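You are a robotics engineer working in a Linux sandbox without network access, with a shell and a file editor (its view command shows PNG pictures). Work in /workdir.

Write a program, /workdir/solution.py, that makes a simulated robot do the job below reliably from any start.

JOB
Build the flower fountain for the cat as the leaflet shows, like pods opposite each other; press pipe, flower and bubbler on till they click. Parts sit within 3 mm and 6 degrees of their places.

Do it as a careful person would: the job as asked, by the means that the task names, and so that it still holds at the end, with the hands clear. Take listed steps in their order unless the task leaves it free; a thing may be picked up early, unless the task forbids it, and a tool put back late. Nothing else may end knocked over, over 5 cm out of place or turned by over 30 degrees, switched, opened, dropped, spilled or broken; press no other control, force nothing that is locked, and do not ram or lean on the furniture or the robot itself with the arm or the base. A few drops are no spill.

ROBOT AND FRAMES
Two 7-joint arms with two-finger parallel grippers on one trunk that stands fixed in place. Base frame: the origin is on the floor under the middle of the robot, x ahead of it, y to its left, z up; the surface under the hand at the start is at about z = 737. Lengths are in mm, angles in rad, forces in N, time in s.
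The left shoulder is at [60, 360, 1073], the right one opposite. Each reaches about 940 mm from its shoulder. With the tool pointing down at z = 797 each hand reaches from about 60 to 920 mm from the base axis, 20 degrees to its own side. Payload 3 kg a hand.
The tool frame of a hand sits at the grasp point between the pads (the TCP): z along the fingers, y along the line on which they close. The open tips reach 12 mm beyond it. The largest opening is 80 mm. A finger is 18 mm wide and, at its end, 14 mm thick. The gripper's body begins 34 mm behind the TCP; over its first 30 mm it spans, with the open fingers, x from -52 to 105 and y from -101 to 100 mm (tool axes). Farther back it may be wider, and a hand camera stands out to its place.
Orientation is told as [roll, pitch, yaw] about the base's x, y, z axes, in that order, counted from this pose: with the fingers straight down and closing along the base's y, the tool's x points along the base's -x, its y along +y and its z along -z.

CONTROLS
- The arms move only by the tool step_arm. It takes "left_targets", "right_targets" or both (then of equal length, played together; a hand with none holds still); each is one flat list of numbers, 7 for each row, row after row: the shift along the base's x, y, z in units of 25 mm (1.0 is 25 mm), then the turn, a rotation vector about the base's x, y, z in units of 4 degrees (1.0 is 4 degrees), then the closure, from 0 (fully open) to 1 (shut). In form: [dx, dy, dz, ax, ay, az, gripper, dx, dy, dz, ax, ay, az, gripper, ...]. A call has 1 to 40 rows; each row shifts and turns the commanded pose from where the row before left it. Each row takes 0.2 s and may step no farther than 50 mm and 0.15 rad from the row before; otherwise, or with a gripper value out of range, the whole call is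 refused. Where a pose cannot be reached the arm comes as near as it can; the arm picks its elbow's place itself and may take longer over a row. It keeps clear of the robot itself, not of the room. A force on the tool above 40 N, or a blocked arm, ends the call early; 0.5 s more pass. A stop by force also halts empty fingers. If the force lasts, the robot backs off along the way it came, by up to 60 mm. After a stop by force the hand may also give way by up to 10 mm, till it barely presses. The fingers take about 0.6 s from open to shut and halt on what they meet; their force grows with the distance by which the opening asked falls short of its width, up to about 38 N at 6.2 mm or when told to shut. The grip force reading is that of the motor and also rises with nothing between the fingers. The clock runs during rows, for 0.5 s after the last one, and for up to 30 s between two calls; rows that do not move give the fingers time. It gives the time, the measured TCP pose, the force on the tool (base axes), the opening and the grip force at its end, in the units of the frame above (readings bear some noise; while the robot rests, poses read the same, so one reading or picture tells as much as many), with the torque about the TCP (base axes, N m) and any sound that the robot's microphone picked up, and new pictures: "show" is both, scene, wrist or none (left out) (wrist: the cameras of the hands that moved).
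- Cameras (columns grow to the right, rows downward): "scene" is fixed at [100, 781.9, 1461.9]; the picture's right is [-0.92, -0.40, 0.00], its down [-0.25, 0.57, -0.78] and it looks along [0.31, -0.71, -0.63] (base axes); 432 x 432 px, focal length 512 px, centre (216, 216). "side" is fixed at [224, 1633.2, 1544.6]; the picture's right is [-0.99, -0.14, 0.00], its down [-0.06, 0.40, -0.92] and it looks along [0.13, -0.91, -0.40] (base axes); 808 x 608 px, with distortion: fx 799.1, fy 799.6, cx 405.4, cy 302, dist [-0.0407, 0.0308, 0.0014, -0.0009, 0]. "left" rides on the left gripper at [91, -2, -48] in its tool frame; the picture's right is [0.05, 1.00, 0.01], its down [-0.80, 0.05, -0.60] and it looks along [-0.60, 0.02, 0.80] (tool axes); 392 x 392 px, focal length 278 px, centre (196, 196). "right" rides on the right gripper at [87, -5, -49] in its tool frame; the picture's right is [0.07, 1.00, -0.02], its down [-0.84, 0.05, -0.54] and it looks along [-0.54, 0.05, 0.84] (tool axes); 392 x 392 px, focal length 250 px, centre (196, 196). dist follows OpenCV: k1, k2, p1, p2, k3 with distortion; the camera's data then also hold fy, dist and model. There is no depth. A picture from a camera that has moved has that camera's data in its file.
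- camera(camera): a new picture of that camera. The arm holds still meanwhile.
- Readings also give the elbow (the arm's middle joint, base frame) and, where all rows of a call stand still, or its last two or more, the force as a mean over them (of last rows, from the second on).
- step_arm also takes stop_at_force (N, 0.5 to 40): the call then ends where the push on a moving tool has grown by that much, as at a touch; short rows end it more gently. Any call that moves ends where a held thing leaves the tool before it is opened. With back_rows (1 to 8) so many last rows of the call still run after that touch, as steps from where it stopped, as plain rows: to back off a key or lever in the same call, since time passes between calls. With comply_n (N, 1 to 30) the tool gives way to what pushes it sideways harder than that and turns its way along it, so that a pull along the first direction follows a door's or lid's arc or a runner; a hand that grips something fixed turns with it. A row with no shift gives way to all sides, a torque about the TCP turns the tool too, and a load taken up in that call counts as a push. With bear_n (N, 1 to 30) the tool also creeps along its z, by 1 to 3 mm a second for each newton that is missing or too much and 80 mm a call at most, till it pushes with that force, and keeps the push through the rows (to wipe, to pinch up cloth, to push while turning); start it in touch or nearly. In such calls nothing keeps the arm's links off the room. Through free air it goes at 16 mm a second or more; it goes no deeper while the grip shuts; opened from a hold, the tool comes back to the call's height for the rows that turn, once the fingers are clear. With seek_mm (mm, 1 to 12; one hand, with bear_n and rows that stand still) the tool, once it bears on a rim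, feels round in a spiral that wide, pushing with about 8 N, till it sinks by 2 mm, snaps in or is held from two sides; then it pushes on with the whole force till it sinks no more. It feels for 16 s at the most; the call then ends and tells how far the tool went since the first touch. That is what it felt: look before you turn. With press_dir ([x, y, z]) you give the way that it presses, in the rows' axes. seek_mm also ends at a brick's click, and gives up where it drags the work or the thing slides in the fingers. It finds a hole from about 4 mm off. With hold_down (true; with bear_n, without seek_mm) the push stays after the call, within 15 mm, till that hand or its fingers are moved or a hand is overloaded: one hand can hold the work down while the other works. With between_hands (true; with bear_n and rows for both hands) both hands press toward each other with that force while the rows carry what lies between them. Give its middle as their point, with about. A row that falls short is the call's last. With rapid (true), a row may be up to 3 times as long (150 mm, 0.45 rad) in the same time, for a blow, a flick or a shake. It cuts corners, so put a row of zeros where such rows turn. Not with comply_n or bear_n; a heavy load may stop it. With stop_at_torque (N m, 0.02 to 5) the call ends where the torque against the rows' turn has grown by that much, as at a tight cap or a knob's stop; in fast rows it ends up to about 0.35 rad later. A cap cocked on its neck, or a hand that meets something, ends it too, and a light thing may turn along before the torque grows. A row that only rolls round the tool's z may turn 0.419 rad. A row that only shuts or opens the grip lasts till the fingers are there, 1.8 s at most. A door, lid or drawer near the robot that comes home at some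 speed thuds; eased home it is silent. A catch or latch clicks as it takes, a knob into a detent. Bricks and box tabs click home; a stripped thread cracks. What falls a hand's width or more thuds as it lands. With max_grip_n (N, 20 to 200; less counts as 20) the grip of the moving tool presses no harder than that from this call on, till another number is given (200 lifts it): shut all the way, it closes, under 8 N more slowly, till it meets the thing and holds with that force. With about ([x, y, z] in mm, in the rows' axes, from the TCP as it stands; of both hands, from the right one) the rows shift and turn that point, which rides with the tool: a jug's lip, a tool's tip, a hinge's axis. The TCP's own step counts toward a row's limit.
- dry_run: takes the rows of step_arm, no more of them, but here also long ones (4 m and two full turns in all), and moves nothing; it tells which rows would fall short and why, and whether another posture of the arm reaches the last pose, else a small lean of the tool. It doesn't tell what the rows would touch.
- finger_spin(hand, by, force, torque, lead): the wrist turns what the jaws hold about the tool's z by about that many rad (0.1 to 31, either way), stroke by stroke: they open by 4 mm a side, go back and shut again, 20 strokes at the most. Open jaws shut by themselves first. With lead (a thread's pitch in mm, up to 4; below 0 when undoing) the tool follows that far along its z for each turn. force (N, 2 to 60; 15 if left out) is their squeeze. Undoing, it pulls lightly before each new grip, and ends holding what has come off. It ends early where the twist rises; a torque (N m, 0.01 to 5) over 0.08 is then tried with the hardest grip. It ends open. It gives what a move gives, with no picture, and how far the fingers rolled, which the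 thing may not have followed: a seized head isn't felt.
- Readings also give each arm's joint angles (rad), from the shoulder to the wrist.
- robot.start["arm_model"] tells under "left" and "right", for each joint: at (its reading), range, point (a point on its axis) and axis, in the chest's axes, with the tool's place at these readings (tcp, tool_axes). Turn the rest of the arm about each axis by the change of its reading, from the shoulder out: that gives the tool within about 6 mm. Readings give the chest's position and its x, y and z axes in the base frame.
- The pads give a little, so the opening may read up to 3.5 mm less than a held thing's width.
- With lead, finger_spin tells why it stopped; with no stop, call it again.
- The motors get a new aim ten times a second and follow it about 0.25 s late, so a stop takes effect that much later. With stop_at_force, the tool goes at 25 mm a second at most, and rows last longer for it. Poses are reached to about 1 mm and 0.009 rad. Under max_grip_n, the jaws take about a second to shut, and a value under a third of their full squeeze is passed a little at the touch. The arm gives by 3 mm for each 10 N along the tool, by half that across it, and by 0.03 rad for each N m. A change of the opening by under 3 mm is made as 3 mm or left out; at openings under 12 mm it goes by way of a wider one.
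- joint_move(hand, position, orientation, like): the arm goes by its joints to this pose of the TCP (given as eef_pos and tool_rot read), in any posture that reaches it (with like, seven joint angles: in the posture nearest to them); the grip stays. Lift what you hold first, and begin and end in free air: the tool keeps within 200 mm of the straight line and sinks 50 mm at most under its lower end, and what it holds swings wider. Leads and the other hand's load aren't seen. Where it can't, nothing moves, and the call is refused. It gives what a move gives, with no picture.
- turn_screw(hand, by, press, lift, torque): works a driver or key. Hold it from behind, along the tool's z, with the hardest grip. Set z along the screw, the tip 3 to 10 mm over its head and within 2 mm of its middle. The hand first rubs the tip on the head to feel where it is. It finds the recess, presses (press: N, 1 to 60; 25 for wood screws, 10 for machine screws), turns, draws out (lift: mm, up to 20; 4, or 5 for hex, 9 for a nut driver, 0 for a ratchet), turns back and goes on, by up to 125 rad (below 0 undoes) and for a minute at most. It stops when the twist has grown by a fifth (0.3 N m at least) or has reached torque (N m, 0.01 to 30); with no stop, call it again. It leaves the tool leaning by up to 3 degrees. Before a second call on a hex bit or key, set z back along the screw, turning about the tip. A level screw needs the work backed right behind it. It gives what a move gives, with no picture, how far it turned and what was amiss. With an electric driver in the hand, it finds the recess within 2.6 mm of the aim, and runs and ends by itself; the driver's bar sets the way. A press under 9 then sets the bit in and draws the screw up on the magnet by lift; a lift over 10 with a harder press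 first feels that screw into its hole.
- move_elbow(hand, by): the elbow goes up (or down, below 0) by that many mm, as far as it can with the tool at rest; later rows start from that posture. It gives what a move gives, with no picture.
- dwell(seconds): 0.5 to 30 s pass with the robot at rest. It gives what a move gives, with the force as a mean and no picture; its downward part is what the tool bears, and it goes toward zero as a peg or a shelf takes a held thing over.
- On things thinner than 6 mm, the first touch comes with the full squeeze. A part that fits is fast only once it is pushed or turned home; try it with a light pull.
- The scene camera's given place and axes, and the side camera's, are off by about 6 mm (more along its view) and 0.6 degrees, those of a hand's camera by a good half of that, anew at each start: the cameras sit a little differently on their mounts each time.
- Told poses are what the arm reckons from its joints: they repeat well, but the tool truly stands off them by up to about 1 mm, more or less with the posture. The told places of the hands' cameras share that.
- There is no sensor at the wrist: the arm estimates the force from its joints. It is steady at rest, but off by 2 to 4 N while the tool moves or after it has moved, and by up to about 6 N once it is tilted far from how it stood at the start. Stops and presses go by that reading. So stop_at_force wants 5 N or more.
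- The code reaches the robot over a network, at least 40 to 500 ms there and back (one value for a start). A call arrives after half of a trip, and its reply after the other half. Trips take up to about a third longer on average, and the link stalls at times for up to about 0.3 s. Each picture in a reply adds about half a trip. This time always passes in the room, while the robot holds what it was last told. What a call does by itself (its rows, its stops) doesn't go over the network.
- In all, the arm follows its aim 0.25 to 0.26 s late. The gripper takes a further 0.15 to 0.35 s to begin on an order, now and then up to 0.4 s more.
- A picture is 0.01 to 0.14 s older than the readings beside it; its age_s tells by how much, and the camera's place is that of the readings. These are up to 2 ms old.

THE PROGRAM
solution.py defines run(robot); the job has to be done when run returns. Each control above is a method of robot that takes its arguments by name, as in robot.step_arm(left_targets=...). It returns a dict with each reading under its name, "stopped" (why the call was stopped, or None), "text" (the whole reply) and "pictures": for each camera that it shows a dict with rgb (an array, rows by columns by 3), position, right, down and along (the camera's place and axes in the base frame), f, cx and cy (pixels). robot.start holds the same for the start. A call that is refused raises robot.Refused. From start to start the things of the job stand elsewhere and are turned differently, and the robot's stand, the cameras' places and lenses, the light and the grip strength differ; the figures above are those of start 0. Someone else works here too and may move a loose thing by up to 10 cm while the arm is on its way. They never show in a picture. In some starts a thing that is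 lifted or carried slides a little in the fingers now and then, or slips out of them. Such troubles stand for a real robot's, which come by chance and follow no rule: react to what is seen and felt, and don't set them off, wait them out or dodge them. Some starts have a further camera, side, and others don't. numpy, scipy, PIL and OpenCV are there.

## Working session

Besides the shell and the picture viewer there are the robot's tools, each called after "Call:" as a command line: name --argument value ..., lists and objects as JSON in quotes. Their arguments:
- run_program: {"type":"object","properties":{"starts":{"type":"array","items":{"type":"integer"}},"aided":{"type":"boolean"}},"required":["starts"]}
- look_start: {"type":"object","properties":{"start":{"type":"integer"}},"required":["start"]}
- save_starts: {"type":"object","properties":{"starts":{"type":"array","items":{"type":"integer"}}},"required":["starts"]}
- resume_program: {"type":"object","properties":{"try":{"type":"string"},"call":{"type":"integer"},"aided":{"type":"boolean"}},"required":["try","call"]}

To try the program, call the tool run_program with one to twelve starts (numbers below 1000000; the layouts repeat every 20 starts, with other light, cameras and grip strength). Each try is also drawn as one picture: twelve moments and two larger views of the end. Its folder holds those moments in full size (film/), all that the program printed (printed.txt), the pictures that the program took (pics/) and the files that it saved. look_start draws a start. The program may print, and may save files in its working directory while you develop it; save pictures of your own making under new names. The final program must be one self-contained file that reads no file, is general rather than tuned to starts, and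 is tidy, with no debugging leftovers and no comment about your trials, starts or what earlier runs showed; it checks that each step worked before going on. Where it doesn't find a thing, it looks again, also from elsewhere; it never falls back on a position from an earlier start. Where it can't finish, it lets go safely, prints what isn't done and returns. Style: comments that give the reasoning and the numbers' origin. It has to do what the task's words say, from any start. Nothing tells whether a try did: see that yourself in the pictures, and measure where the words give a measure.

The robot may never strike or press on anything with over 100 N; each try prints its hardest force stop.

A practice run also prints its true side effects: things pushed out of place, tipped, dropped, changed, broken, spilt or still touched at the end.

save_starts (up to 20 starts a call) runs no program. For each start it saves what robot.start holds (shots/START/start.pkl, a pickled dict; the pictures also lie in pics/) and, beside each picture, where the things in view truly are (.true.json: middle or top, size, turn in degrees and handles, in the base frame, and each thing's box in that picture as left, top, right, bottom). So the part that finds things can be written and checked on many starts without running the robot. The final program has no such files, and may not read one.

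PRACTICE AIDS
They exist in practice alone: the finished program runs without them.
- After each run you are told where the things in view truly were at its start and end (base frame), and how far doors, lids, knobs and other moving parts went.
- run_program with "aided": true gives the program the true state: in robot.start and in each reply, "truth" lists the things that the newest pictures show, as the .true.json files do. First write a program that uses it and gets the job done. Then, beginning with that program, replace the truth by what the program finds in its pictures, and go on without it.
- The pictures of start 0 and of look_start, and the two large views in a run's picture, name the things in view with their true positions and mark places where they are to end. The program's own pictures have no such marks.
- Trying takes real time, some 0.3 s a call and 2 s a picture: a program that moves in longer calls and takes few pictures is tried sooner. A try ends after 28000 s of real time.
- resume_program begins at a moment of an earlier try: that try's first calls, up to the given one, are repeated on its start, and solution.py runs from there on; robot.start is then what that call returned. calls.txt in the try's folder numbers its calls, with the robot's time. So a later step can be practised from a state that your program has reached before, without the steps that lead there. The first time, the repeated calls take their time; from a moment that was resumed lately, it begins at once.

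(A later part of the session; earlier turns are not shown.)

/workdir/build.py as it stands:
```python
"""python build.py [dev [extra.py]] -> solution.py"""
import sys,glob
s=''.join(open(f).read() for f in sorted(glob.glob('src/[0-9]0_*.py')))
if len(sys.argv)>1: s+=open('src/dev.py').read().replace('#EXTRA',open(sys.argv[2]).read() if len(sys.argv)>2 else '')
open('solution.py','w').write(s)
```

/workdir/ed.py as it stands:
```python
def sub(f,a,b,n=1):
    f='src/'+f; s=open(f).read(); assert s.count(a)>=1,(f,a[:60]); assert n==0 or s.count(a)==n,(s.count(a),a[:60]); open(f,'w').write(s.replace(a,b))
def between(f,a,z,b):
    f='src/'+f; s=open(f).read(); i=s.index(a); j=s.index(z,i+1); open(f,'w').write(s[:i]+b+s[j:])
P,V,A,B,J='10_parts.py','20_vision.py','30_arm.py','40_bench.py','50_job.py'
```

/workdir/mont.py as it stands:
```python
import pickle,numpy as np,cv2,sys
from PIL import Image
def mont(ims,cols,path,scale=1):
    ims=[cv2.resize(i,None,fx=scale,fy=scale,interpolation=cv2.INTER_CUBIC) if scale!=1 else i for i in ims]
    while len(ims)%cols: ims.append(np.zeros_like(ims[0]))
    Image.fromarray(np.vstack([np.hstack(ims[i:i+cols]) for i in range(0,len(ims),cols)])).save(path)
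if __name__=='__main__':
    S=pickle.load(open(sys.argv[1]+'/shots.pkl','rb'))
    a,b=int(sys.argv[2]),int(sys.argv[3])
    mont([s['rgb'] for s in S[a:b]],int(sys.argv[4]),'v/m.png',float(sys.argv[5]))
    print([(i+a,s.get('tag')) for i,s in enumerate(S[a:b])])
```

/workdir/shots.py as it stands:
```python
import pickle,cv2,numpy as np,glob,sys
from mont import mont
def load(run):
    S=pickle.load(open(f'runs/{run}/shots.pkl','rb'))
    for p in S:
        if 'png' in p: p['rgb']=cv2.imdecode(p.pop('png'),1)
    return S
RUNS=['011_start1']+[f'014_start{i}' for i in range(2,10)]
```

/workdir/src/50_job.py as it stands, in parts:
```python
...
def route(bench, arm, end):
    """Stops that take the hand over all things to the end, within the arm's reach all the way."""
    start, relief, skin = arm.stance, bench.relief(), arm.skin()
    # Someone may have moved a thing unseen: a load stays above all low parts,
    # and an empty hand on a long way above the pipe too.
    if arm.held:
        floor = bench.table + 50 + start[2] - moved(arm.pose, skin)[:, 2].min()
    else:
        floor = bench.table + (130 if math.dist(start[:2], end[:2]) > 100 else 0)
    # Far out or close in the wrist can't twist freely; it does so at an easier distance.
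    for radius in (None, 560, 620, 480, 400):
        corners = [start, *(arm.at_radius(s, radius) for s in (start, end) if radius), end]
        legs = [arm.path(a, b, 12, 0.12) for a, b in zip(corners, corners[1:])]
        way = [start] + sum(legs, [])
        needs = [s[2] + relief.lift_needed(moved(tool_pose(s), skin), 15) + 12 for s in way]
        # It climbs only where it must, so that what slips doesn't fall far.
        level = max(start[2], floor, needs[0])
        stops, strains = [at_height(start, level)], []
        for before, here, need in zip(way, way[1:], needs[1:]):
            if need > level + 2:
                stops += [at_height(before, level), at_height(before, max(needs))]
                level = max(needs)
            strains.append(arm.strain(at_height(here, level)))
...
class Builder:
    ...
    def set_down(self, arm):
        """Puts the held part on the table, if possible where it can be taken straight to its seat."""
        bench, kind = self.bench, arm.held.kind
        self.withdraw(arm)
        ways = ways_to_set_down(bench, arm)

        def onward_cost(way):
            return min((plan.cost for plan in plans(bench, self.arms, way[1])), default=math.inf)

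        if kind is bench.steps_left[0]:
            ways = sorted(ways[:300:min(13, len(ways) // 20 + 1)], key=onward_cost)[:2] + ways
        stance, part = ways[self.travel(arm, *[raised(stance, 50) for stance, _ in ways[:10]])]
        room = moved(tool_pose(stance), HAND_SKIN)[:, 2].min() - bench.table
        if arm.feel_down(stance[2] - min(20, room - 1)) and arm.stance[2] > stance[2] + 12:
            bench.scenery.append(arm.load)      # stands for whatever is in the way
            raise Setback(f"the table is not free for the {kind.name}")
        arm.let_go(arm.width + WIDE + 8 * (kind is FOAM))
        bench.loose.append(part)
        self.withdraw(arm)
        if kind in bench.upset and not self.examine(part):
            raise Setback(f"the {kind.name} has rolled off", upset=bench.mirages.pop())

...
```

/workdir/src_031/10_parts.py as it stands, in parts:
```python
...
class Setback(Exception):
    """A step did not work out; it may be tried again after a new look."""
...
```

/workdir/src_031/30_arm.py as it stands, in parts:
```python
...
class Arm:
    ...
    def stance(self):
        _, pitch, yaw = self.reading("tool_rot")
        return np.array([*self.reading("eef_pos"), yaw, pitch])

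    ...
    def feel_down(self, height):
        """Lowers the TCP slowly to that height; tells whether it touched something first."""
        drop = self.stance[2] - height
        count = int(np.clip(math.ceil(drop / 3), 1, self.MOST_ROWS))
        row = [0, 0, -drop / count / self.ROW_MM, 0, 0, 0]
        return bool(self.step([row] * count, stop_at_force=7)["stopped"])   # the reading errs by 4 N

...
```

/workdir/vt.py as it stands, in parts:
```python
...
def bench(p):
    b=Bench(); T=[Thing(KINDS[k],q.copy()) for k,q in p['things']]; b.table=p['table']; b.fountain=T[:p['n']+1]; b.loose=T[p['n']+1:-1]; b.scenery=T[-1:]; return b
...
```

```bash
cd /workdir && cat src/20_vision.py
```

```text
# ------------------------------------------------------------------ vision
# Colour only proposes places. A thing counts as seen, and is measured, where the
# edges of its model fall on edges in the pictures.

# Shares of a model's edges that the pictures must show.
FAINT = 0.25        # more than bare wood gives by chance
SHOWN = 0.5         # shade, and backdrops of its own colour, hide up to half of a thing's edges
CRISP = 0.7         # good enough to calibrate on


def tints(rgb):
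    """Warmth, greenness and lightness. They are logarithms, so that a difference
    between two places depends neither on the exposure nor on a colour cast."""
    return np.log(np.maximum(rgb, 0) + 10) @ np.float32([[1, 0, -1], [-1, 2, -1], [1 / 3] * 3]).T


def speckles(rgb):
    """From 0 to 1, how much a picture changes in all directions at once, unlike at an edge or in grain."""
    down, across = np.gradient(np.log(rgb[..., 2] + 25))        # orange and white differ most in blue
    a, b, c = (cv2.blur(product, (5, 5)) for product in (down * down, down * across, across * across))
    least = (a + c) / 2 - np.hypot((a - c) / 2, b)      # the smaller eigenvalue
    # Eroding takes back the blur's spread, and lone corners with it. Noise gives about 0.015.
    return np.clip(20 * np.sqrt(abs(cv2.erode(least, np.ones((5, 5))))) - 0.3, 0, 1)


def hidden(points, eye, things):
    """Which of the points have one of the things between them and the eye."""
    rays = unit(eye - points)
    result = np.zeros(len(points), bool)
    for thing in things:
        passing = np.linalg.norm(np.cross(thing.middle - points, rays), axis=1)
        if not (passing < math.hypot(thing.kind.radius, thing.kind.height / 2)).any():
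            continue
        starts, ways = moved(np.linalg.inv(thing.pose), points), rays @ thing.pose[:3, :3]
        for faces in thing.kind.faces:
            rates = ways @ faces[:, :3].T + 1e-9
            crossings = -(starts @ faces[:, :3].T + faces[:, 3] + 0.6) / rates    # grazing is free
            enters = np.where(rates < 0, crossings, 0).max(1)
            result |= np.where(rates > 0, crossings, np.inf).min(1) > np.maximum(enters, 2)
    return result


class View:
    """A picture of a hand's camera."""

    def __init__(self, picture, arm):
        self.arm = arm
        self.told = np.eye(4)
        self.told[:3] = np.transpose([picture[key] for key in ("right", "down", "along", "position")])
        self.focal = picture["f"]
        self.centre = np.array([picture["cx"], picture["cy"]]) - 0.5
        self.rgb = cv2.GaussianBlur(np.float32(picture["rgb"]), (0, 0), 0.6)
        self.hues = tints(cv2.GaussianBlur(self.rgb, (0, 0), 1.0))[..., :2].copy()
        self.size = np.array(self.rgb.shape[1::-1])
        solids = [block(*box) for box in finger_boxes(arm.width)]
        solids = [solid + 2.5 * np.sign(solid - solid.mean(0)) for solid in solids]
        self.fingers = Thing(Kind("fingers", WHITE, solids), arm.pose)

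    def halved(self):
        """The picture at half its size, for a rough search."""
        half = copy.copy(self)
        half.rgb, half.hues = cv2.pyrDown(self.rgb), cv2.pyrDown(self.hues)
        half.focal, half.centre, half.size = self.focal / 2, self.centre / 2, self.size // 2
        return half

    @property
    def pose(self):
        return self.told @ self.arm.mount_error

    @property
    def eye(self):
        return self.pose[:3, 3]

    def pixels(self, points):
        pose = self.pose
        local = (points - pose[:3, 3]) @ pose[:3, :3]
        return self.centre + self.focal * local[..., :2] / np.maximum(local[..., 2:], 5)

    def frames(self, points):
        pixels = self.pixels(points)
        return ((pixels > 4) & (pixels < self.size - 5)).all(-1)

    def mask(self, things):
        mask = np.zeros(self.size[::-1], np.uint8)
        for solid in (solid for thing in things for solid in thing.solids):
            outline = cv2.convexHull(np.int32(self.pixels(solid) * 8))
            cv2.fillConvexPoly(mask, outline, 1, shift=3)
        return mask

    def outline(self, thing):
        """Points 2.5 px apart on the thing's silhouette, and its direction there."""
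        points, ways = [], []
        for solid in thing.solids:
            pixels = np.float32(self.pixels(solid))
            order = cv2.convexHull(pixels, clockwise=True, returnPoints=False).ravel()
            order = np.append(order, order[0])
            run = np.append(0, np.cumsum(np.linalg.norm(np.diff(pixels[order], axis=0), axis=1)))
            stations = np.arange(1, run[-1], max(2.5, run[-1] / 300))
            points.append(np.transpose([np.interp(stations, run, c) for c in solid[order].T]))
            ways.append(unit(np.diff(solid[order], axis=0))[np.searchsorted(run, stations) - 1])
        points, ways = np.vstack(points), np.vstack(ways)
        beside = np.clip(self.pixels(points) + 2 * self.normals(points, ways), 0, self.size - 1)
        columns, rows = np.round(beside).astype(int).T
        outer = self.mask([thing])[rows, columns] == 0
        return points[outer], ways[outer]

    def normals(self, points, ways):
        """Outward normals, in the picture, of edges that run anticlockwise."""
        return unit(self.pixels(points + 0.1 * ways) - self.pixels(points))[:, ::-1] * [-1, 1]

    def edges(self, thing, others):
        """The thing's visible edges: points, normals, and the step in tint from outside to inside."""
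        kind = thing.kind
        over = moved(np.linalg.inv(thing.pose), self.eye)[2] - kind.marks[:, 2]
        marks = kind.marks[np.where(kind.marks[:, 2] > 0, over, -over) > 15]      # at 0: on its underside
        points, ways = moved(thing.pose, marks[:, :3]), marks[:, 3:6] @ thing.pose[:3, :3].T
        steps = marks[:, 6:] * UP
        if kind not in BOWLS:
            outline, along = self.outline(thing)
            points, ways = np.vstack([points, outline]), np.vstack([ways, along])
            steps = np.vstack([steps, np.tile(unit(thing.tint - WOOD), (len(outline), 1))])
        seen = self.frames(points)
        seen[seen] = ~hidden(points[seen], self.eye, [thing, self.fingers, *others])
        return points[seen], self.normals(points, ways)[seen], steps[seen]

    def contrast(self, pixels, normals, steps):
        """Across the edge at each pixel (a row of them for each normal): the difference in
        colour, and a grade from 0 to 1 for how clear it is and how like the expected step."""
        def sides(image, distance, interpolation):
            return (cv2.remap(image, np.float32(pixels + side * normals[:, None]), None, interpolation,
                              borderMode=cv2.BORDER_REPLICATE) for side in (-distance, distance))

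        inside, outside = sides(self.rgb, 0.8, cv2.INTER_CUBIC)
        difference = np.linalg.norm(inside - outside, axis=-1)
        level = np.linalg.norm(inside + outside, axis=-1) / 2 + 40
        relative = (difference / level) ** 2
        # The cameras blur hue more than lightness, so hue is taken farther from the edge.
        seen = np.dstack([np.subtract(*sides(self.hues, 2.0, cv2.INTER_LINEAR)),
                          (inside - outside).sum(-1) / level])
        alike = np.einsum("ijk,ik->ij", unit(seen), steps)
        alike[~steps.any(1)] = 1
        # The wood's grain stays under about 5 %.
        return difference, relative / (relative + 0.06 ** 2) * np.clip(0.6 + alike, 0.25, 1)

    def nearest_edges(self, pixels, normals, steps, reach):
        """For each pixel, how far out along its normal the best edge lies, and that edge's grade."""
        offsets = np.arange(-reach - 0.5, reach + 0.6, 0.5)
        difference, grade = self.contrast(
            pixels[:, None] + offsets[:, None] * normals[:, None], normals, steps)
        before, here, after = difference[:, :-2], difference[:, 1:-1], difference[:, 2:]
        grade = grade[:, 1:-1] * (here >= before) * (here > after)
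        peaks = offsets[1:-1] + 0.25 * (after - before) / np.maximum(2 * here - before - after, 1e-3)
        merit = grade ** 2 * np.sqrt(here) * np.exp(-0.5 * (offsets[1:-1] / reach) ** 2)
        best = np.arange(len(pixels)), merit.argmax(1)
        return np.clip(peaks[best], -reach, reach), grade[best]


def nudge(change, axes=np.eye(4)):
    """A small motion: a shift and a rotation vector, both in the given axes."""
    motion = frame(change[:3])
    motion[:3, :3] = Rotation.from_rotvec(change[3:]).as_matrix()
    return axes @ motion @ np.linalg.inv(axes)


class Match:
    """Where one picture has the edges of a thing's model."""

    def __init__(self, view, thing, others, reach, tolerance=None):
        self.view, self.tolerance = view, (tolerance or reach) / 3
        points, self.normals, steps = view.edges(thing, others)
        self.points = moved(np.linalg.inv(thing.pose), points)
        self.offsets = self.grades = np.zeros(0)
        pixels = view.pixels(points)
        if len(pixels):
            self.offsets, self.grades = view.nearest_edges(pixels, self.normals, steps, reach)
        self.found = pixels + self.offsets[:, None] * self.normals

    def misses(self, pose):
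        """With the thing in that pose, in px. Large ones are shrunk: they are other things' edges."""
        misses = ((self.view.pixels(moved(pose, self.points)) - self.found) * self.normals).sum(1)
        return self.grades * misses / (1 + (misses / self.tolerance) ** 2) ** 0.3


def edge_grades(views, thing, others):
    """From 0 to 1 for each point on the thing's visible edges, whether the pictures show it."""
    matches = [Match(view, thing, others, 1.5) for view in views]
    return np.hstack([[]] + [m.grades / (1 + (m.offsets / 1.3) ** 4) for m in matches])


def support(views, thing, others=()):
    """The share of the thing's edges that the pictures show; 0 if too little of it is in view."""
    grades = edge_grades(views, thing, others)
    return float(grades.sum() / max(len(grades), 20))


def likeliest(views, guesses, others, margin):
    """The guess with the most edges shown, less those missing. A later one must lead by the margin."""
    grades = [edge_grades(views, guess, others) for guess in guesses]
    most = max(20, *map(len, grades))
    return guesses[np.argmax([(g - 0.4).sum() / most - margin * rank for rank, g in enumerate(grades)])]


def fitted(views, thing, spread, others=(), axes=None, reaches=(4, 2.5, 1.5)):
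    """The thing, moved till its edges fit. spread: the doubt in each part of a nudge, 0 if fixed."""
    axes = frame(thing.middle) if axes is None else axes
    freedoms = np.diag(spread)[np.flatnonzero(spread)]
    start, change = thing.pose, np.zeros(len(freedoms))
    for reach in reaches:
        matches = [Match(view, thing, others, reach) for view in views]

        def misses(trial):
            pose = nudge(trial @ freedoms, axes) @ start
            return np.hstack([trial] + [match.misses(pose) for match in matches])

        change = least_squares(misses, change, method="lm", xtol=1e-3, ftol=1e-4).x
        thing = Thing(thing.kind, nudge(change @ freedoms, axes) @ start)
    return thing


def scanned(views, poses, shifts, others=()):
    """Of these poses of a thing, each tried at all these shifts, the one that fits best."""
    best, best_score = poses[0], 0
    for thing in poses:
        total, count = 0, 20
        for view in views:
            points, normals, steps = (a[::len(a) // 90 + 1] for a in view.edges(thing, others))
            if len(points):
                total += view.contrast(view.pixels(points[:, None] + shifts), normals, steps)[1].sum(0)
                count += len(points)
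        if np.max(total) / count > best_score:
            best_score = np.max(total) / count
            best = thing.shifted(shifts[np.argmax(total)])
    return best


def spun(thing, step):
    """The thing at every turn about the vertical that looks different, that many mm apart."""
    period = TURN / (thing.kind.symmetry or math.inf) if thing.level else TURN
    size = np.linalg.norm((thing.corners - thing.middle)[:, :2], axis=1).max()
    angles = np.linspace(0, period, max(1, math.ceil(period * min(size, 60) / step)), endpoint=False)
    return [thing.turned(wrapped(angle, period or TURN)) for angle in angles]


def located(views, thing, within, others=(), doubt_z=0.0):
    """The thing as the pictures have it, up to that far from where it is thought to be."""
    step = 1.5 * math.dist(views[0].eye, thing.middle) / views[0].focal

    def shifts(reach):
        across, heights = (np.linspace(-far, far, 2 * round(far / apart) + 1)
                           for far, apart in ((reach, step), (doubt_z, 3 * step)))
        return block(across, across, heights)

    if thing.kind in BOWLS:         # a rim shows the place at any turn
        thing, within = scanned(views, [thing], shifts(within), others), 4
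    thing = scanned(views, spun(thing, 2 * step), shifts(within), others)
    turning = 0.2 if thing.kind.symmetry or not thing.level else 0
    return fitted(views, thing, (5, 5, doubt_z, 0, 0, turning), others)


def sighted(view, thing, others):
    """The thing as one close picture has it. That tells its direction well and its
    distance badly, so it keeps the height that it had."""
    if thing.level:
        seen = located([view], thing, 12, others, doubt_z=3)
    else:       # a search at all turns could swap its ends
        seen = fitted([view], thing, (5, 5, 3, 0, 0, 0.2), others)
    if support([view], seen, others) < SHOWN:
        raise Setback(f"the {thing.kind.name} is not where it was")
    sight = seen.middle - view.eye
    return seen.shifted(sight * (thing.middle[2] - seen.middle[2]) / sight[2])


def tumbled(views, thing, others):
    """The thing as the pictures have it, whichever way it stands, leans or lies."""
    kind, rough = thing.kind, [view.halved() for view in views]
    free = (5, 5, 5, 0.3, 0.3, 0.3)
    spins = np.degrees(turns(4 if kind.keyed else 2)) / kind.symmetry if kind.symmetry else [0]

    def guesses(pictures, near, within, tilts):
        lies = [(tilt, spin) for tilt in tilts for spin in spins
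                if kind not in BOWLS and (tilt <= 90 or not kind.reversible)]
        shapes = [resting(kind, np.zeros(3), *lie) for lie in [(0, 0)] + lies]
        return [located(pictures, shape.shifted(near.middle - shape.middle), within, others, within)
                for shape in shapes]

    tilts = np.linspace(0, 180, 2 * math.ceil(math.hypot(kind.radius, kind.height / 2) / 8) + 1)[1:]
    leaning = likeliest(views, [fitted(views, fitted(rough, guess, free, others), free, others)
                                for guess in [thing] + guesses(rough, thing, 12, tilts)], others, 0)
    if kind is PIPE:        # its long sides fit anywhere along it
        leaning = scanned(views, [leaning], np.outer(np.arange(-40, 41), leaning.pose[:3, 2]), others)
    # That gives its place. Which way up it is takes the full pictures, and on a level floor it has few.
    settled = likeliest(views, guesses(views, leaning, 7, kind.lies), others, 0)
    if not settled.level:
        swapped = fitted(views, settled.turned(math.pi), (5, 5, 5, 0, 0, 0.2), others)
        settled = likeliest(views, [settled, swapped], others, 0)
    leaning = likeliest(views, [fitted(views, guess, free, others)
                                for guess in (leaning, leaning.upended(), settled)], others, 0)
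    seen = likeliest(views, [settled, leaning], others, 0.07)
    return seen.upended() if kind.reversible and seen.tilt > 90 * DEG else seen


def best_views(views, thing, others=(), count=3):
    """The pictures that show most of the thing, the nearest first."""
    corners = thing.corners[::len(thing.corners) // 40 + 1]

    def share(view):
        return np.mean(view.frames(corners) & ~hidden(corners, view.eye, [view.fingers, *others]))

    ranked = [(share(view) - math.dist(view.eye, thing.middle) / 2000, view) for view in views]
    return [view for merit, view in sorted(ranked, key=lambda r: -r[0])[:count] if merit > 0.2]


class Chart:
    """Several pictures laid over each other on level planes, to find a colour in."""
    CELL = 2.5
    XS, YS = np.arange(200, 1100, CELL), np.arange(-850, 850, CELL)
    WEIGHTS = np.float32([1, 1, 0.5])       # shade changes the lightness most

    def __init__(self, views, table, covered=(), bowl=None):
        """A chart of the table's top without the covered things, or of the inside of a bowl."""
        self.views, self.table, self.layers = views, table, []
        middle = (abs(self.YS) < 650)[:, None] & (abs(self.XS - 680) < 300)
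        for view in views:
            free = np.float32(1 - cv2.dilate(view.mask([view.fingers, *covered]), np.ones((5, 5))))
            tint = tints(view.rgb)
            if bowl:
                free *= view.mask([bowl])
                ground = tint[free > 0]
            else:
                seen = self.flattened(view, np.dstack([tint, free]), UP * table)[middle]
                ground = seen[(seen[:, 3] > 0.99) & (seen[:, 0] > 0.28), :3]    # any wood is warm
            if len(ground):
                ground = np.median(ground, axis=0)
                backdrop = bowl.tint if bowl else ground * [1, 1, 0]
                self.layers.append((view, backdrop, (tint - ground) * self.WEIGHTS, free))
        self.top = np.ones(middle.shape, np.uint8) if bowl else self.table_top()

    def table_top(self):
        """The hull of the wide patches where all pictures show the table's wood."""
        wooden = self.overlaid([np.float32(np.linalg.norm(steps, axis=-1) < 0.3)
                                for _, _, steps, _ in self.layers], [UP * self.table])
        wooden = cv2.morphologyEx(np.uint8(wooden > 0.8), cv2.MORPH_OPEN, np.ones((15, 15)))
        if wooden.any():
            cv2.fillConvexPoly(wooden, cv2.convexHull(cv2.findNonZero(wooden)), 1)
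        return cv2.dilate(wooden, np.ones((15, 15)))

    def flattened(self, view, image, offset):
        """What the image has at that offset from each cell."""
        lens = np.array([[view.focal, 0, view.centre[0]], [0, view.focal, view.centre[1]], [0, 0, 1]])
        first = offset + [self.XS[0], self.YS[0], 0] - view.eye
        cells = np.array([[self.CELL, 0, 0], [0, self.CELL, 0], first])
        return cv2.warpPerspective(image, lens @ (cells @ view.pose[:3, :3]).T, (len(self.XS), len(self.YS)),
                                   flags=cv2.INTER_LINEAR | cv2.WARP_INVERSE_MAP)

    def overlaid(self, images, offsets):
        """The mean of an image for each picture, at those offsets from each cell."""
        total = np.zeros((len(self.YS), len(self.XS), 2), np.float32)
        for (view, _, _, free), image in zip(self.layers, images):
            for offset in offsets:
                total += self.flattened(view, np.dstack([image * free, free]), offset)
        return total[..., 0] / np.maximum(total[..., 1], len(offsets))

    def likeness(self, thing, offsets):
        """From 0 to 1, how much of the thing's colour the pictures have at those offsets from each cell."""
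        images = []
        for view, backdrop, steps, _ in self.layers:
            step = np.float32(thing.tint - backdrop) * self.WEIGHTS
            along = steps @ step / (step @ step)
            image = np.clip(1.2 * along, 0, 1) * np.clip(3 * unit(steps) @ unit(step) - 1.3, 0, 1)
            if thing.kind is RESIN:     # close to some woods in colour, but speckled
                image = np.maximum(0.6 * image, speckles(view.rgb))
            images.append(image)
        return self.overlaid(images, offsets)

    @staticmethod
    def mean(likeness, stencil):
        weights = np.float32(stencil) / stencil.sum()
        return cv2.filter2D(likeness, -1, weights, borderType=cv2.BORDER_REPLICATE)

    def proposals(self, thing, known, count, hints=()):
        """The thing, which is given at x = y = 0, at the free places where its colour stands out most.
        Places far from all the hints count for less."""
        kind = thing.kind
        beads = max(1, round(kind.height / kind.radius / 2))        # the pipe is a string of them
        likeness = self.likeness(
            thing, moved(thing.pose, np.outer((np.arange(beads) + 0.5) / beads, UP * kind.height)))
        # Closing fills in the pods' speckles and the gaps between petals.
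        likeness = cv2.morphologyEx(likeness, cv2.MORPH_CLOSE, np.ones((5, 5)))
        size = math.ceil((kind.radius + 10) / self.CELL)
        y, x = np.mgrid[-size:size + 1, -size:size + 1] * self.CELL
        ring = abs(np.hypot(x, y) - kind.radius - 6) < 4
        # The worst side counts, or the border of any large patch would stand out too.
        around = np.max([self.mean(likeness, ring & (side > 0)) for side in (x, -x, y, -y)], axis=0)
        merit = self.mean(likeness, np.clip(kind.radius + 1 - np.hypot(x, y), 0, 4)) - around
        if hints:
            away = np.min([np.hypot(self.XS - hint[0], self.YS[:, None] - hint[1]) for hint in hints], axis=0)
            merit -= np.minimum(away / 1500, 0.2)
        free = self.top.copy()

        def strike_off(point, radius):
            cell = np.round((point[:2] - [self.XS[0], self.YS[0]]) / self.CELL)
            cv2.circle(free, (int(cell[0]), int(cell[1])), round(radius / self.CELL), 0, -1)

        for other in known:
            strike_off(other.middle, other.kind.radius + 4)
        for _ in range(count):
            _, peak, _, (column, row) = cv2.minMaxLoc(merit, free)
            if peak < 0.05:
                return
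            place = np.array([self.XS[column], self.YS[row], 0])
            strike_off(place, max(1.3 * kind.radius, 20))
            yield thing.shifted(place), peak

    def leaflet(self, basin):
        """The leaflet's stand: a white strip with wood before it and, unlike a wall, at both ends."""
        likeness = self.likeness(Thing(LEAFLET, frame()), [UP * self.table])[::2, ::2]
        y, x = np.mgrid[-50:51, -50:51] * 2 * self.CELL
        xs, ys = np.meshgrid(self.XS[::2] - basin.foot[0], self.YS[::2] - basin.foot[1])
        behind_basin = np.uint8((xs > 0) & (np.hypot(xs, ys) < 420))
        trials = []
        for yaw in np.arange(-45, 46, 2.5) * DEG:       # it faces the robot, to be read
            ahead, aside = x * math.cos(yaw) + y * math.sin(yaw), y * math.cos(yaw) - x * math.sin(yaw)
            strip, before, left, right = (
                self.mean(likeness, (abs(ahead - a) < 12) & (abs(aside - b) < half))
                for a, b, half in ((14, 0, 208), (-14, 0, 208), (10, 230, 18), (10, -230, 18)))
            _, peak, _, (column, row) = cv2.minMaxLoc(strip - before - 0.4 * (left + right), behind_basin)
            trials.append((peak, frame((self.XS[2 * column], self.YS[2 * row], self.table), yaw)))
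        pose = max(trials, key=lambda trial: trial[0])[1]
        shifts = block(np.arange(-8, 9, 2), np.arange(-40, 41, 2), (0,)) @ pose[:3, :3].T
        poses = [Thing(LEAFLET, pose @ frame(yaw=a * DEG)) for a in np.arange(-2, 2.1, 0.5)]
        return fitted(self.views, scanned(self.views, poses, shifts), (9, 9, 0, 0, 0, 0.1))


def calibrate(arm, views, bowls):
    """Finds how the arm's camera truly sits, from pictures of the bowls, above all of the first, taken
    with the hand turned and leant in many ways. Returns the table's height, which comes out with it."""
    doubt = np.array([3, 3, 5, 0.4 * DEG, 0.4 * DEG, 0.4 * DEG])        # as the robot's data say
    sightings = [(view, index, located([view], bowl, 12, doubt_z=8))
                 for index, bowl in enumerate(bowls) for view in best_views(views, bowl, (), len(views))]

    def placed(trial):
        arm.mount_error = nudge(trial[:6] * doubt)
        return [Thing(bowl.kind, bowl.pose @ frame((x, y, trial[6]), turn * DEG))
                for bowl, (x, y, turn) in zip(bowls, trial[7:].reshape(-1, 3))]

    def misses(trial):
        things = placed(trial)
        return np.hstack([2 * trial[:6], 0.1 * trial[6:]]
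                         + [match.misses(things[index].pose) for index, match in matches])

    best = np.zeros(7 + 3 * len(bowls))
    for reach in (12, 4, 2.5, 1.5):
        matches = [(index, Match(view, seen, (), min(reach, 2.5), reach)) for view, index, seen in sightings
                   if reach < 12 or support([view], seen) > CRISP]
        best = least_squares(misses, best, ftol=1e-5).x
        sightings = [(view, index, placed(best)[index]) for view, index, _ in sightings]
    agreed = [support([view], seen) > CRISP for view, index, seen in sightings if index == 0]
    if sum(agreed) < max(4, 0.7 * len(agreed)):
        arm.mount_error = np.eye(4)
        raise Setback(f"the {arm.name} camera's pictures don't agree with each other")
    return bowls[0].foot[2] + best[6]
```

```bash
cd /workdir && cat lg.sh; ./lg.sh 031_start175 110 330 | cut -c1-220 | head -90; cat runs/031_start175/printed.txt
```

```text
#!/bin/bash
# lg.sh RUN t0 t1
awk -v a=$2 -v b=$3 '$1>=a && $1<=b' runs/$1/log.txt | grep -v -E "^ *[0-9.]+      [a-z]|sight_f| shot |STOCK|DRY" | grep -v -E "\{\} .*\[.stops so far[^,]*, the hardest at [0-9]* N.\]$" | uniq | sed -E "s/ +/ /g; s/'stop_at_force': 7/feel/; s/F \[[^]]*\]//; s/the commanded pose.*//" | cut -c1-170
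 117.6 SUP sighted 0.92 basin err [-0.7 0.8 -0.6] dyaw -0.1 tilt 0/0
 122.3 SUP sighted 0.99 pump err [-0.1 0. -0.1] dyaw -0.2 tilt 0/0
 126.7 SUP pick_up 0.99 pump err [-0.1 -0. -0.2] dyaw -0.2 tilt 0/0
 130.5 left {feel} [503.3, -165.6, 772.4]  w 47.9 
 131.9 left {'max_grip_n': 200} [503.0, -165.9, 772.9]  w 33.9 
 133.1 SEAT [734.3 88.9 754.8] home z 778.9
 137.8 SUP insert 0.19 basin err [-4.5 -4.9 0.9] dyaw -1.1 tilt 0/0
 137.8 PRINT Looking again: the fountain is not where it was.
 151.5 left {feel} [511.0, -60.1, 785.5]  w 33.6 ['touch']
 151.5 PRINT Looking again: the table is not free for the pump.
 164.1 left {feel} [540.6, -181.5, 788.7]  w 33.6 ['touch']
 164.1 PRINT Looking again: the table is not free for the pump.
 176.9 left {feel} [540.8, 29.7, 782.7]  w 33.6 ['touch']
 189.6 SUP examine 0.98 pump err [ 0.2 0.4 -0.1] dyaw -0.2 tilt 90/90
 278.3 SUP examine 0.97 pump err [ 0.1 0.2 -0.2] dyaw -0.2 tilt 90/90
 278.3 PLAN pump right cost 7.9 RELAY [540.1 -7.8 770.8] [89.8 35. ]
 313.7 SUP sighted 0.99 pump err [ 0.2 0. -1. ] dyaw -0.1 tilt 90/90
 315.6 SUP pick_up 0.99 pump err [ 0. 0.1 -0.6] dyaw -0.2 tilt 90/90
 322.9 right {feel} [539.9, 14.6, 771.8]  w 40.9 
 324.1 right {'max_grip_n': 200} [539.9, 14.6, 772.5]  w 33.9 
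138 the fountain is not where it was.
152 the table is not free for the pump.
164 the table is not free for the pump.
668 the filter carrier slipped out of the fingers.
728 the filter carrier is not where it was.
1229 The fountain is built.
```

```bash
cd /workdir && cat vt.py; cat slips.py; sed -n 1,200p runs/031_start175/calls.txt | awk '$0 ~ /1[23][0-9]\.[0-9]/' | cut -c1-200 | head -40
```

```text
"""offline harness: replays stored shots of dev runs"""
import time,sys,pickle,glob
exec(''.join(open(f).read() for f in sorted(glob.glob('src/[0-9]0_*.py'))))
from shots import load,RUNS
from mont import mont
np.set_printoptions(precision=1,suppress=True,linewidth=200)
NAMES={'fountain pump':PUMP,'pump foam block':FOAM,'riser pipe':PIPE,'filter carrier':CARRIER,'charcoal pod':CHARCOAL,'resin pod':RESIN,'drinking dish':DISH,'leaf collar':COLLAR,'flower spout':FLOWER,'spout bubbler':BUBBLER,'fountain basin':BASIN,'fountain leaflet':LEAFLET}
KINDS={k.name:k for k in NAMES.values()}
def terr(t,T):
    C=[w for w in T if w['name'] in NAMES and NAMES[w['name']].name==t.kind.name]
    if not C: return f'{t.kind.name} at {t.foot} yaw {t.yaw/DEG:.0f} tilt {t.tilt/DEG:.0f}'
    w=min(C,key=lambda w:math.dist(w['centre'],t.middle)); c=np.array(w['centre'])-2.4*heading(w['yaw']*DEG)*(t.kind is COLLAR)
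    return f"{t.kind.name[:8]} err {t.middle-c} dyaw {wrapped(t.yaw-w['yaw']*DEG,TURN/(t.kind.symmetry or 9999))/DEG:.1f} tilt {t.tilt/DEG:.0f}/{w['tilt']}"
class FA: pass
def view(p):
    a=FA(); a.mount_error=p['mount']; a.width=p['w']; a.pose=p['tool']; a.name=p['hand']; a.held=p['held'] and Thing(KINDS[p['held'][0]],p['held'][1]); v=View(p,a); v.p=p; return v
def bench(p):
    b=Bench(); T=[Thing(KINDS[k],q.copy()) for k,q in p['things']]; b.table=p['table']; b.fountain=T[:p['n']+1]; b.loose=T[p['n']+1:-1]; b.scenery=T[-1:]; return b
def draw(v,things,others=(),scale=1,crop=None):
    im=cv2.resize(v.p['rgb'],None,fx=scale,fy=scale,interpolation=cv2.INTER_CUBIC)
    for t in things:
        m=Match(v,t,[o for o in others if o is not t],1.5)
        for q,o,g in zip(v.pixels(moved(t.pose,m.points)),m.offsets,m.grades):
            cv2.circle(im,tuple(((q+.5)*scale-.5).round().astype(int)),1,(0,255,0) if g/(1+(o/1.3)**4)>.5 else (255,0,0),-1)
    if crop:
        c=(v.pixels(things[0].middle)+.5)*scale; im=cv2.getRectSubPix(im,(crop,crop),tuple(map(float,c.round())))
    return im
import glob,re,math
for f in sorted(glob.glob('runs/0[1-9][0-9]_*/log.txt')):
    g=None; kind=''
    for l in open(f):
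        m=re.search(r'\} \[([-\d., ]+)\]',l)
        if 'PLAN' in l: kind=l.split('PLAN ')[1][:8]+(' R' if 'RELAY' in l else '')
        if 'SEAT' in l: seat=[float(x) for x in l.split('[')[1].split(']')[0].split()]
        if 'max_grip_n' in l and m: g=(float(l.split()[0]),eval(m[1])); seat=None
        if 'left the tool' in l and m and g:
            p=eval(m[1]); print(f.split('/')[1],kind,'dt %.1f'%(float(l.split()[0])-g[0]),'moved %.0f up %.0f'%(math.dist(p[:2],g[1][:2]),p[2]-g[1][2]),'to seat %.0f'%(math.dist(p[:2],seat[:2]) if seat else -1))
84 122.3 s step_arm
85 122.3 s camera
86 124.7 s dry_run
87 126.7 s step_arm
88 126.8 s camera
89 130.5 s step_arm
90 131.9 s step_arm
91 133.1 s step_arm
92 133.2 s dry_run
93 137.8 s step_arm
94 137.8 s camera
```

```bash
cd /workdir && cat > e.py <<'EOF'
from ed import *
sub(J,'''        floor = bench.table + (130 if math.dist(start[:2], end[:2]) > 100 else 0)
''','''        floor = bench.table + (130 if math.dist(start[:2], end[:2]) > 100 else 0)
    headroom = 24 if arm.held else 12       # a load can slide by a pad's length before it falls
''')
sub(J,'''skin), 15) + 12 for s in way]''','''skin), 15) + headroom for s in way]''')
sub(J,'''        if arm.feel_down(stance[2] - min(20, room - 1)) and arm.stance[2] > stance[2] + 12:
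            bench.scenery.append(arm.load)      # stands for whatever is in the way
            raise Setback(f"the table is not free for the {kind.name}")
''','''        # If the touch comes early at a second place too, the part has rather swung in the fingers.
        leeway = 25 if any(thing.kind is kind for thing in bench.scenery) else 12
        if arm.feel_down(stance[2] - min(20, room - 1)) and arm.stance[2] > stance[2] + leeway:
            bench.scenery.append(arm.load)      # stands for whatever is in the way
            raise Setback(f"the table is not free for the {kind.name}", upset=part)
''')
EOF
python e.py && python build.py && python lint.py && python build.py dev
```

```text
long plans 31
long ways_to_set_down 30
no doc __init__ 11
long proposals 32
no doc __init__ 10
long try_step 30
```

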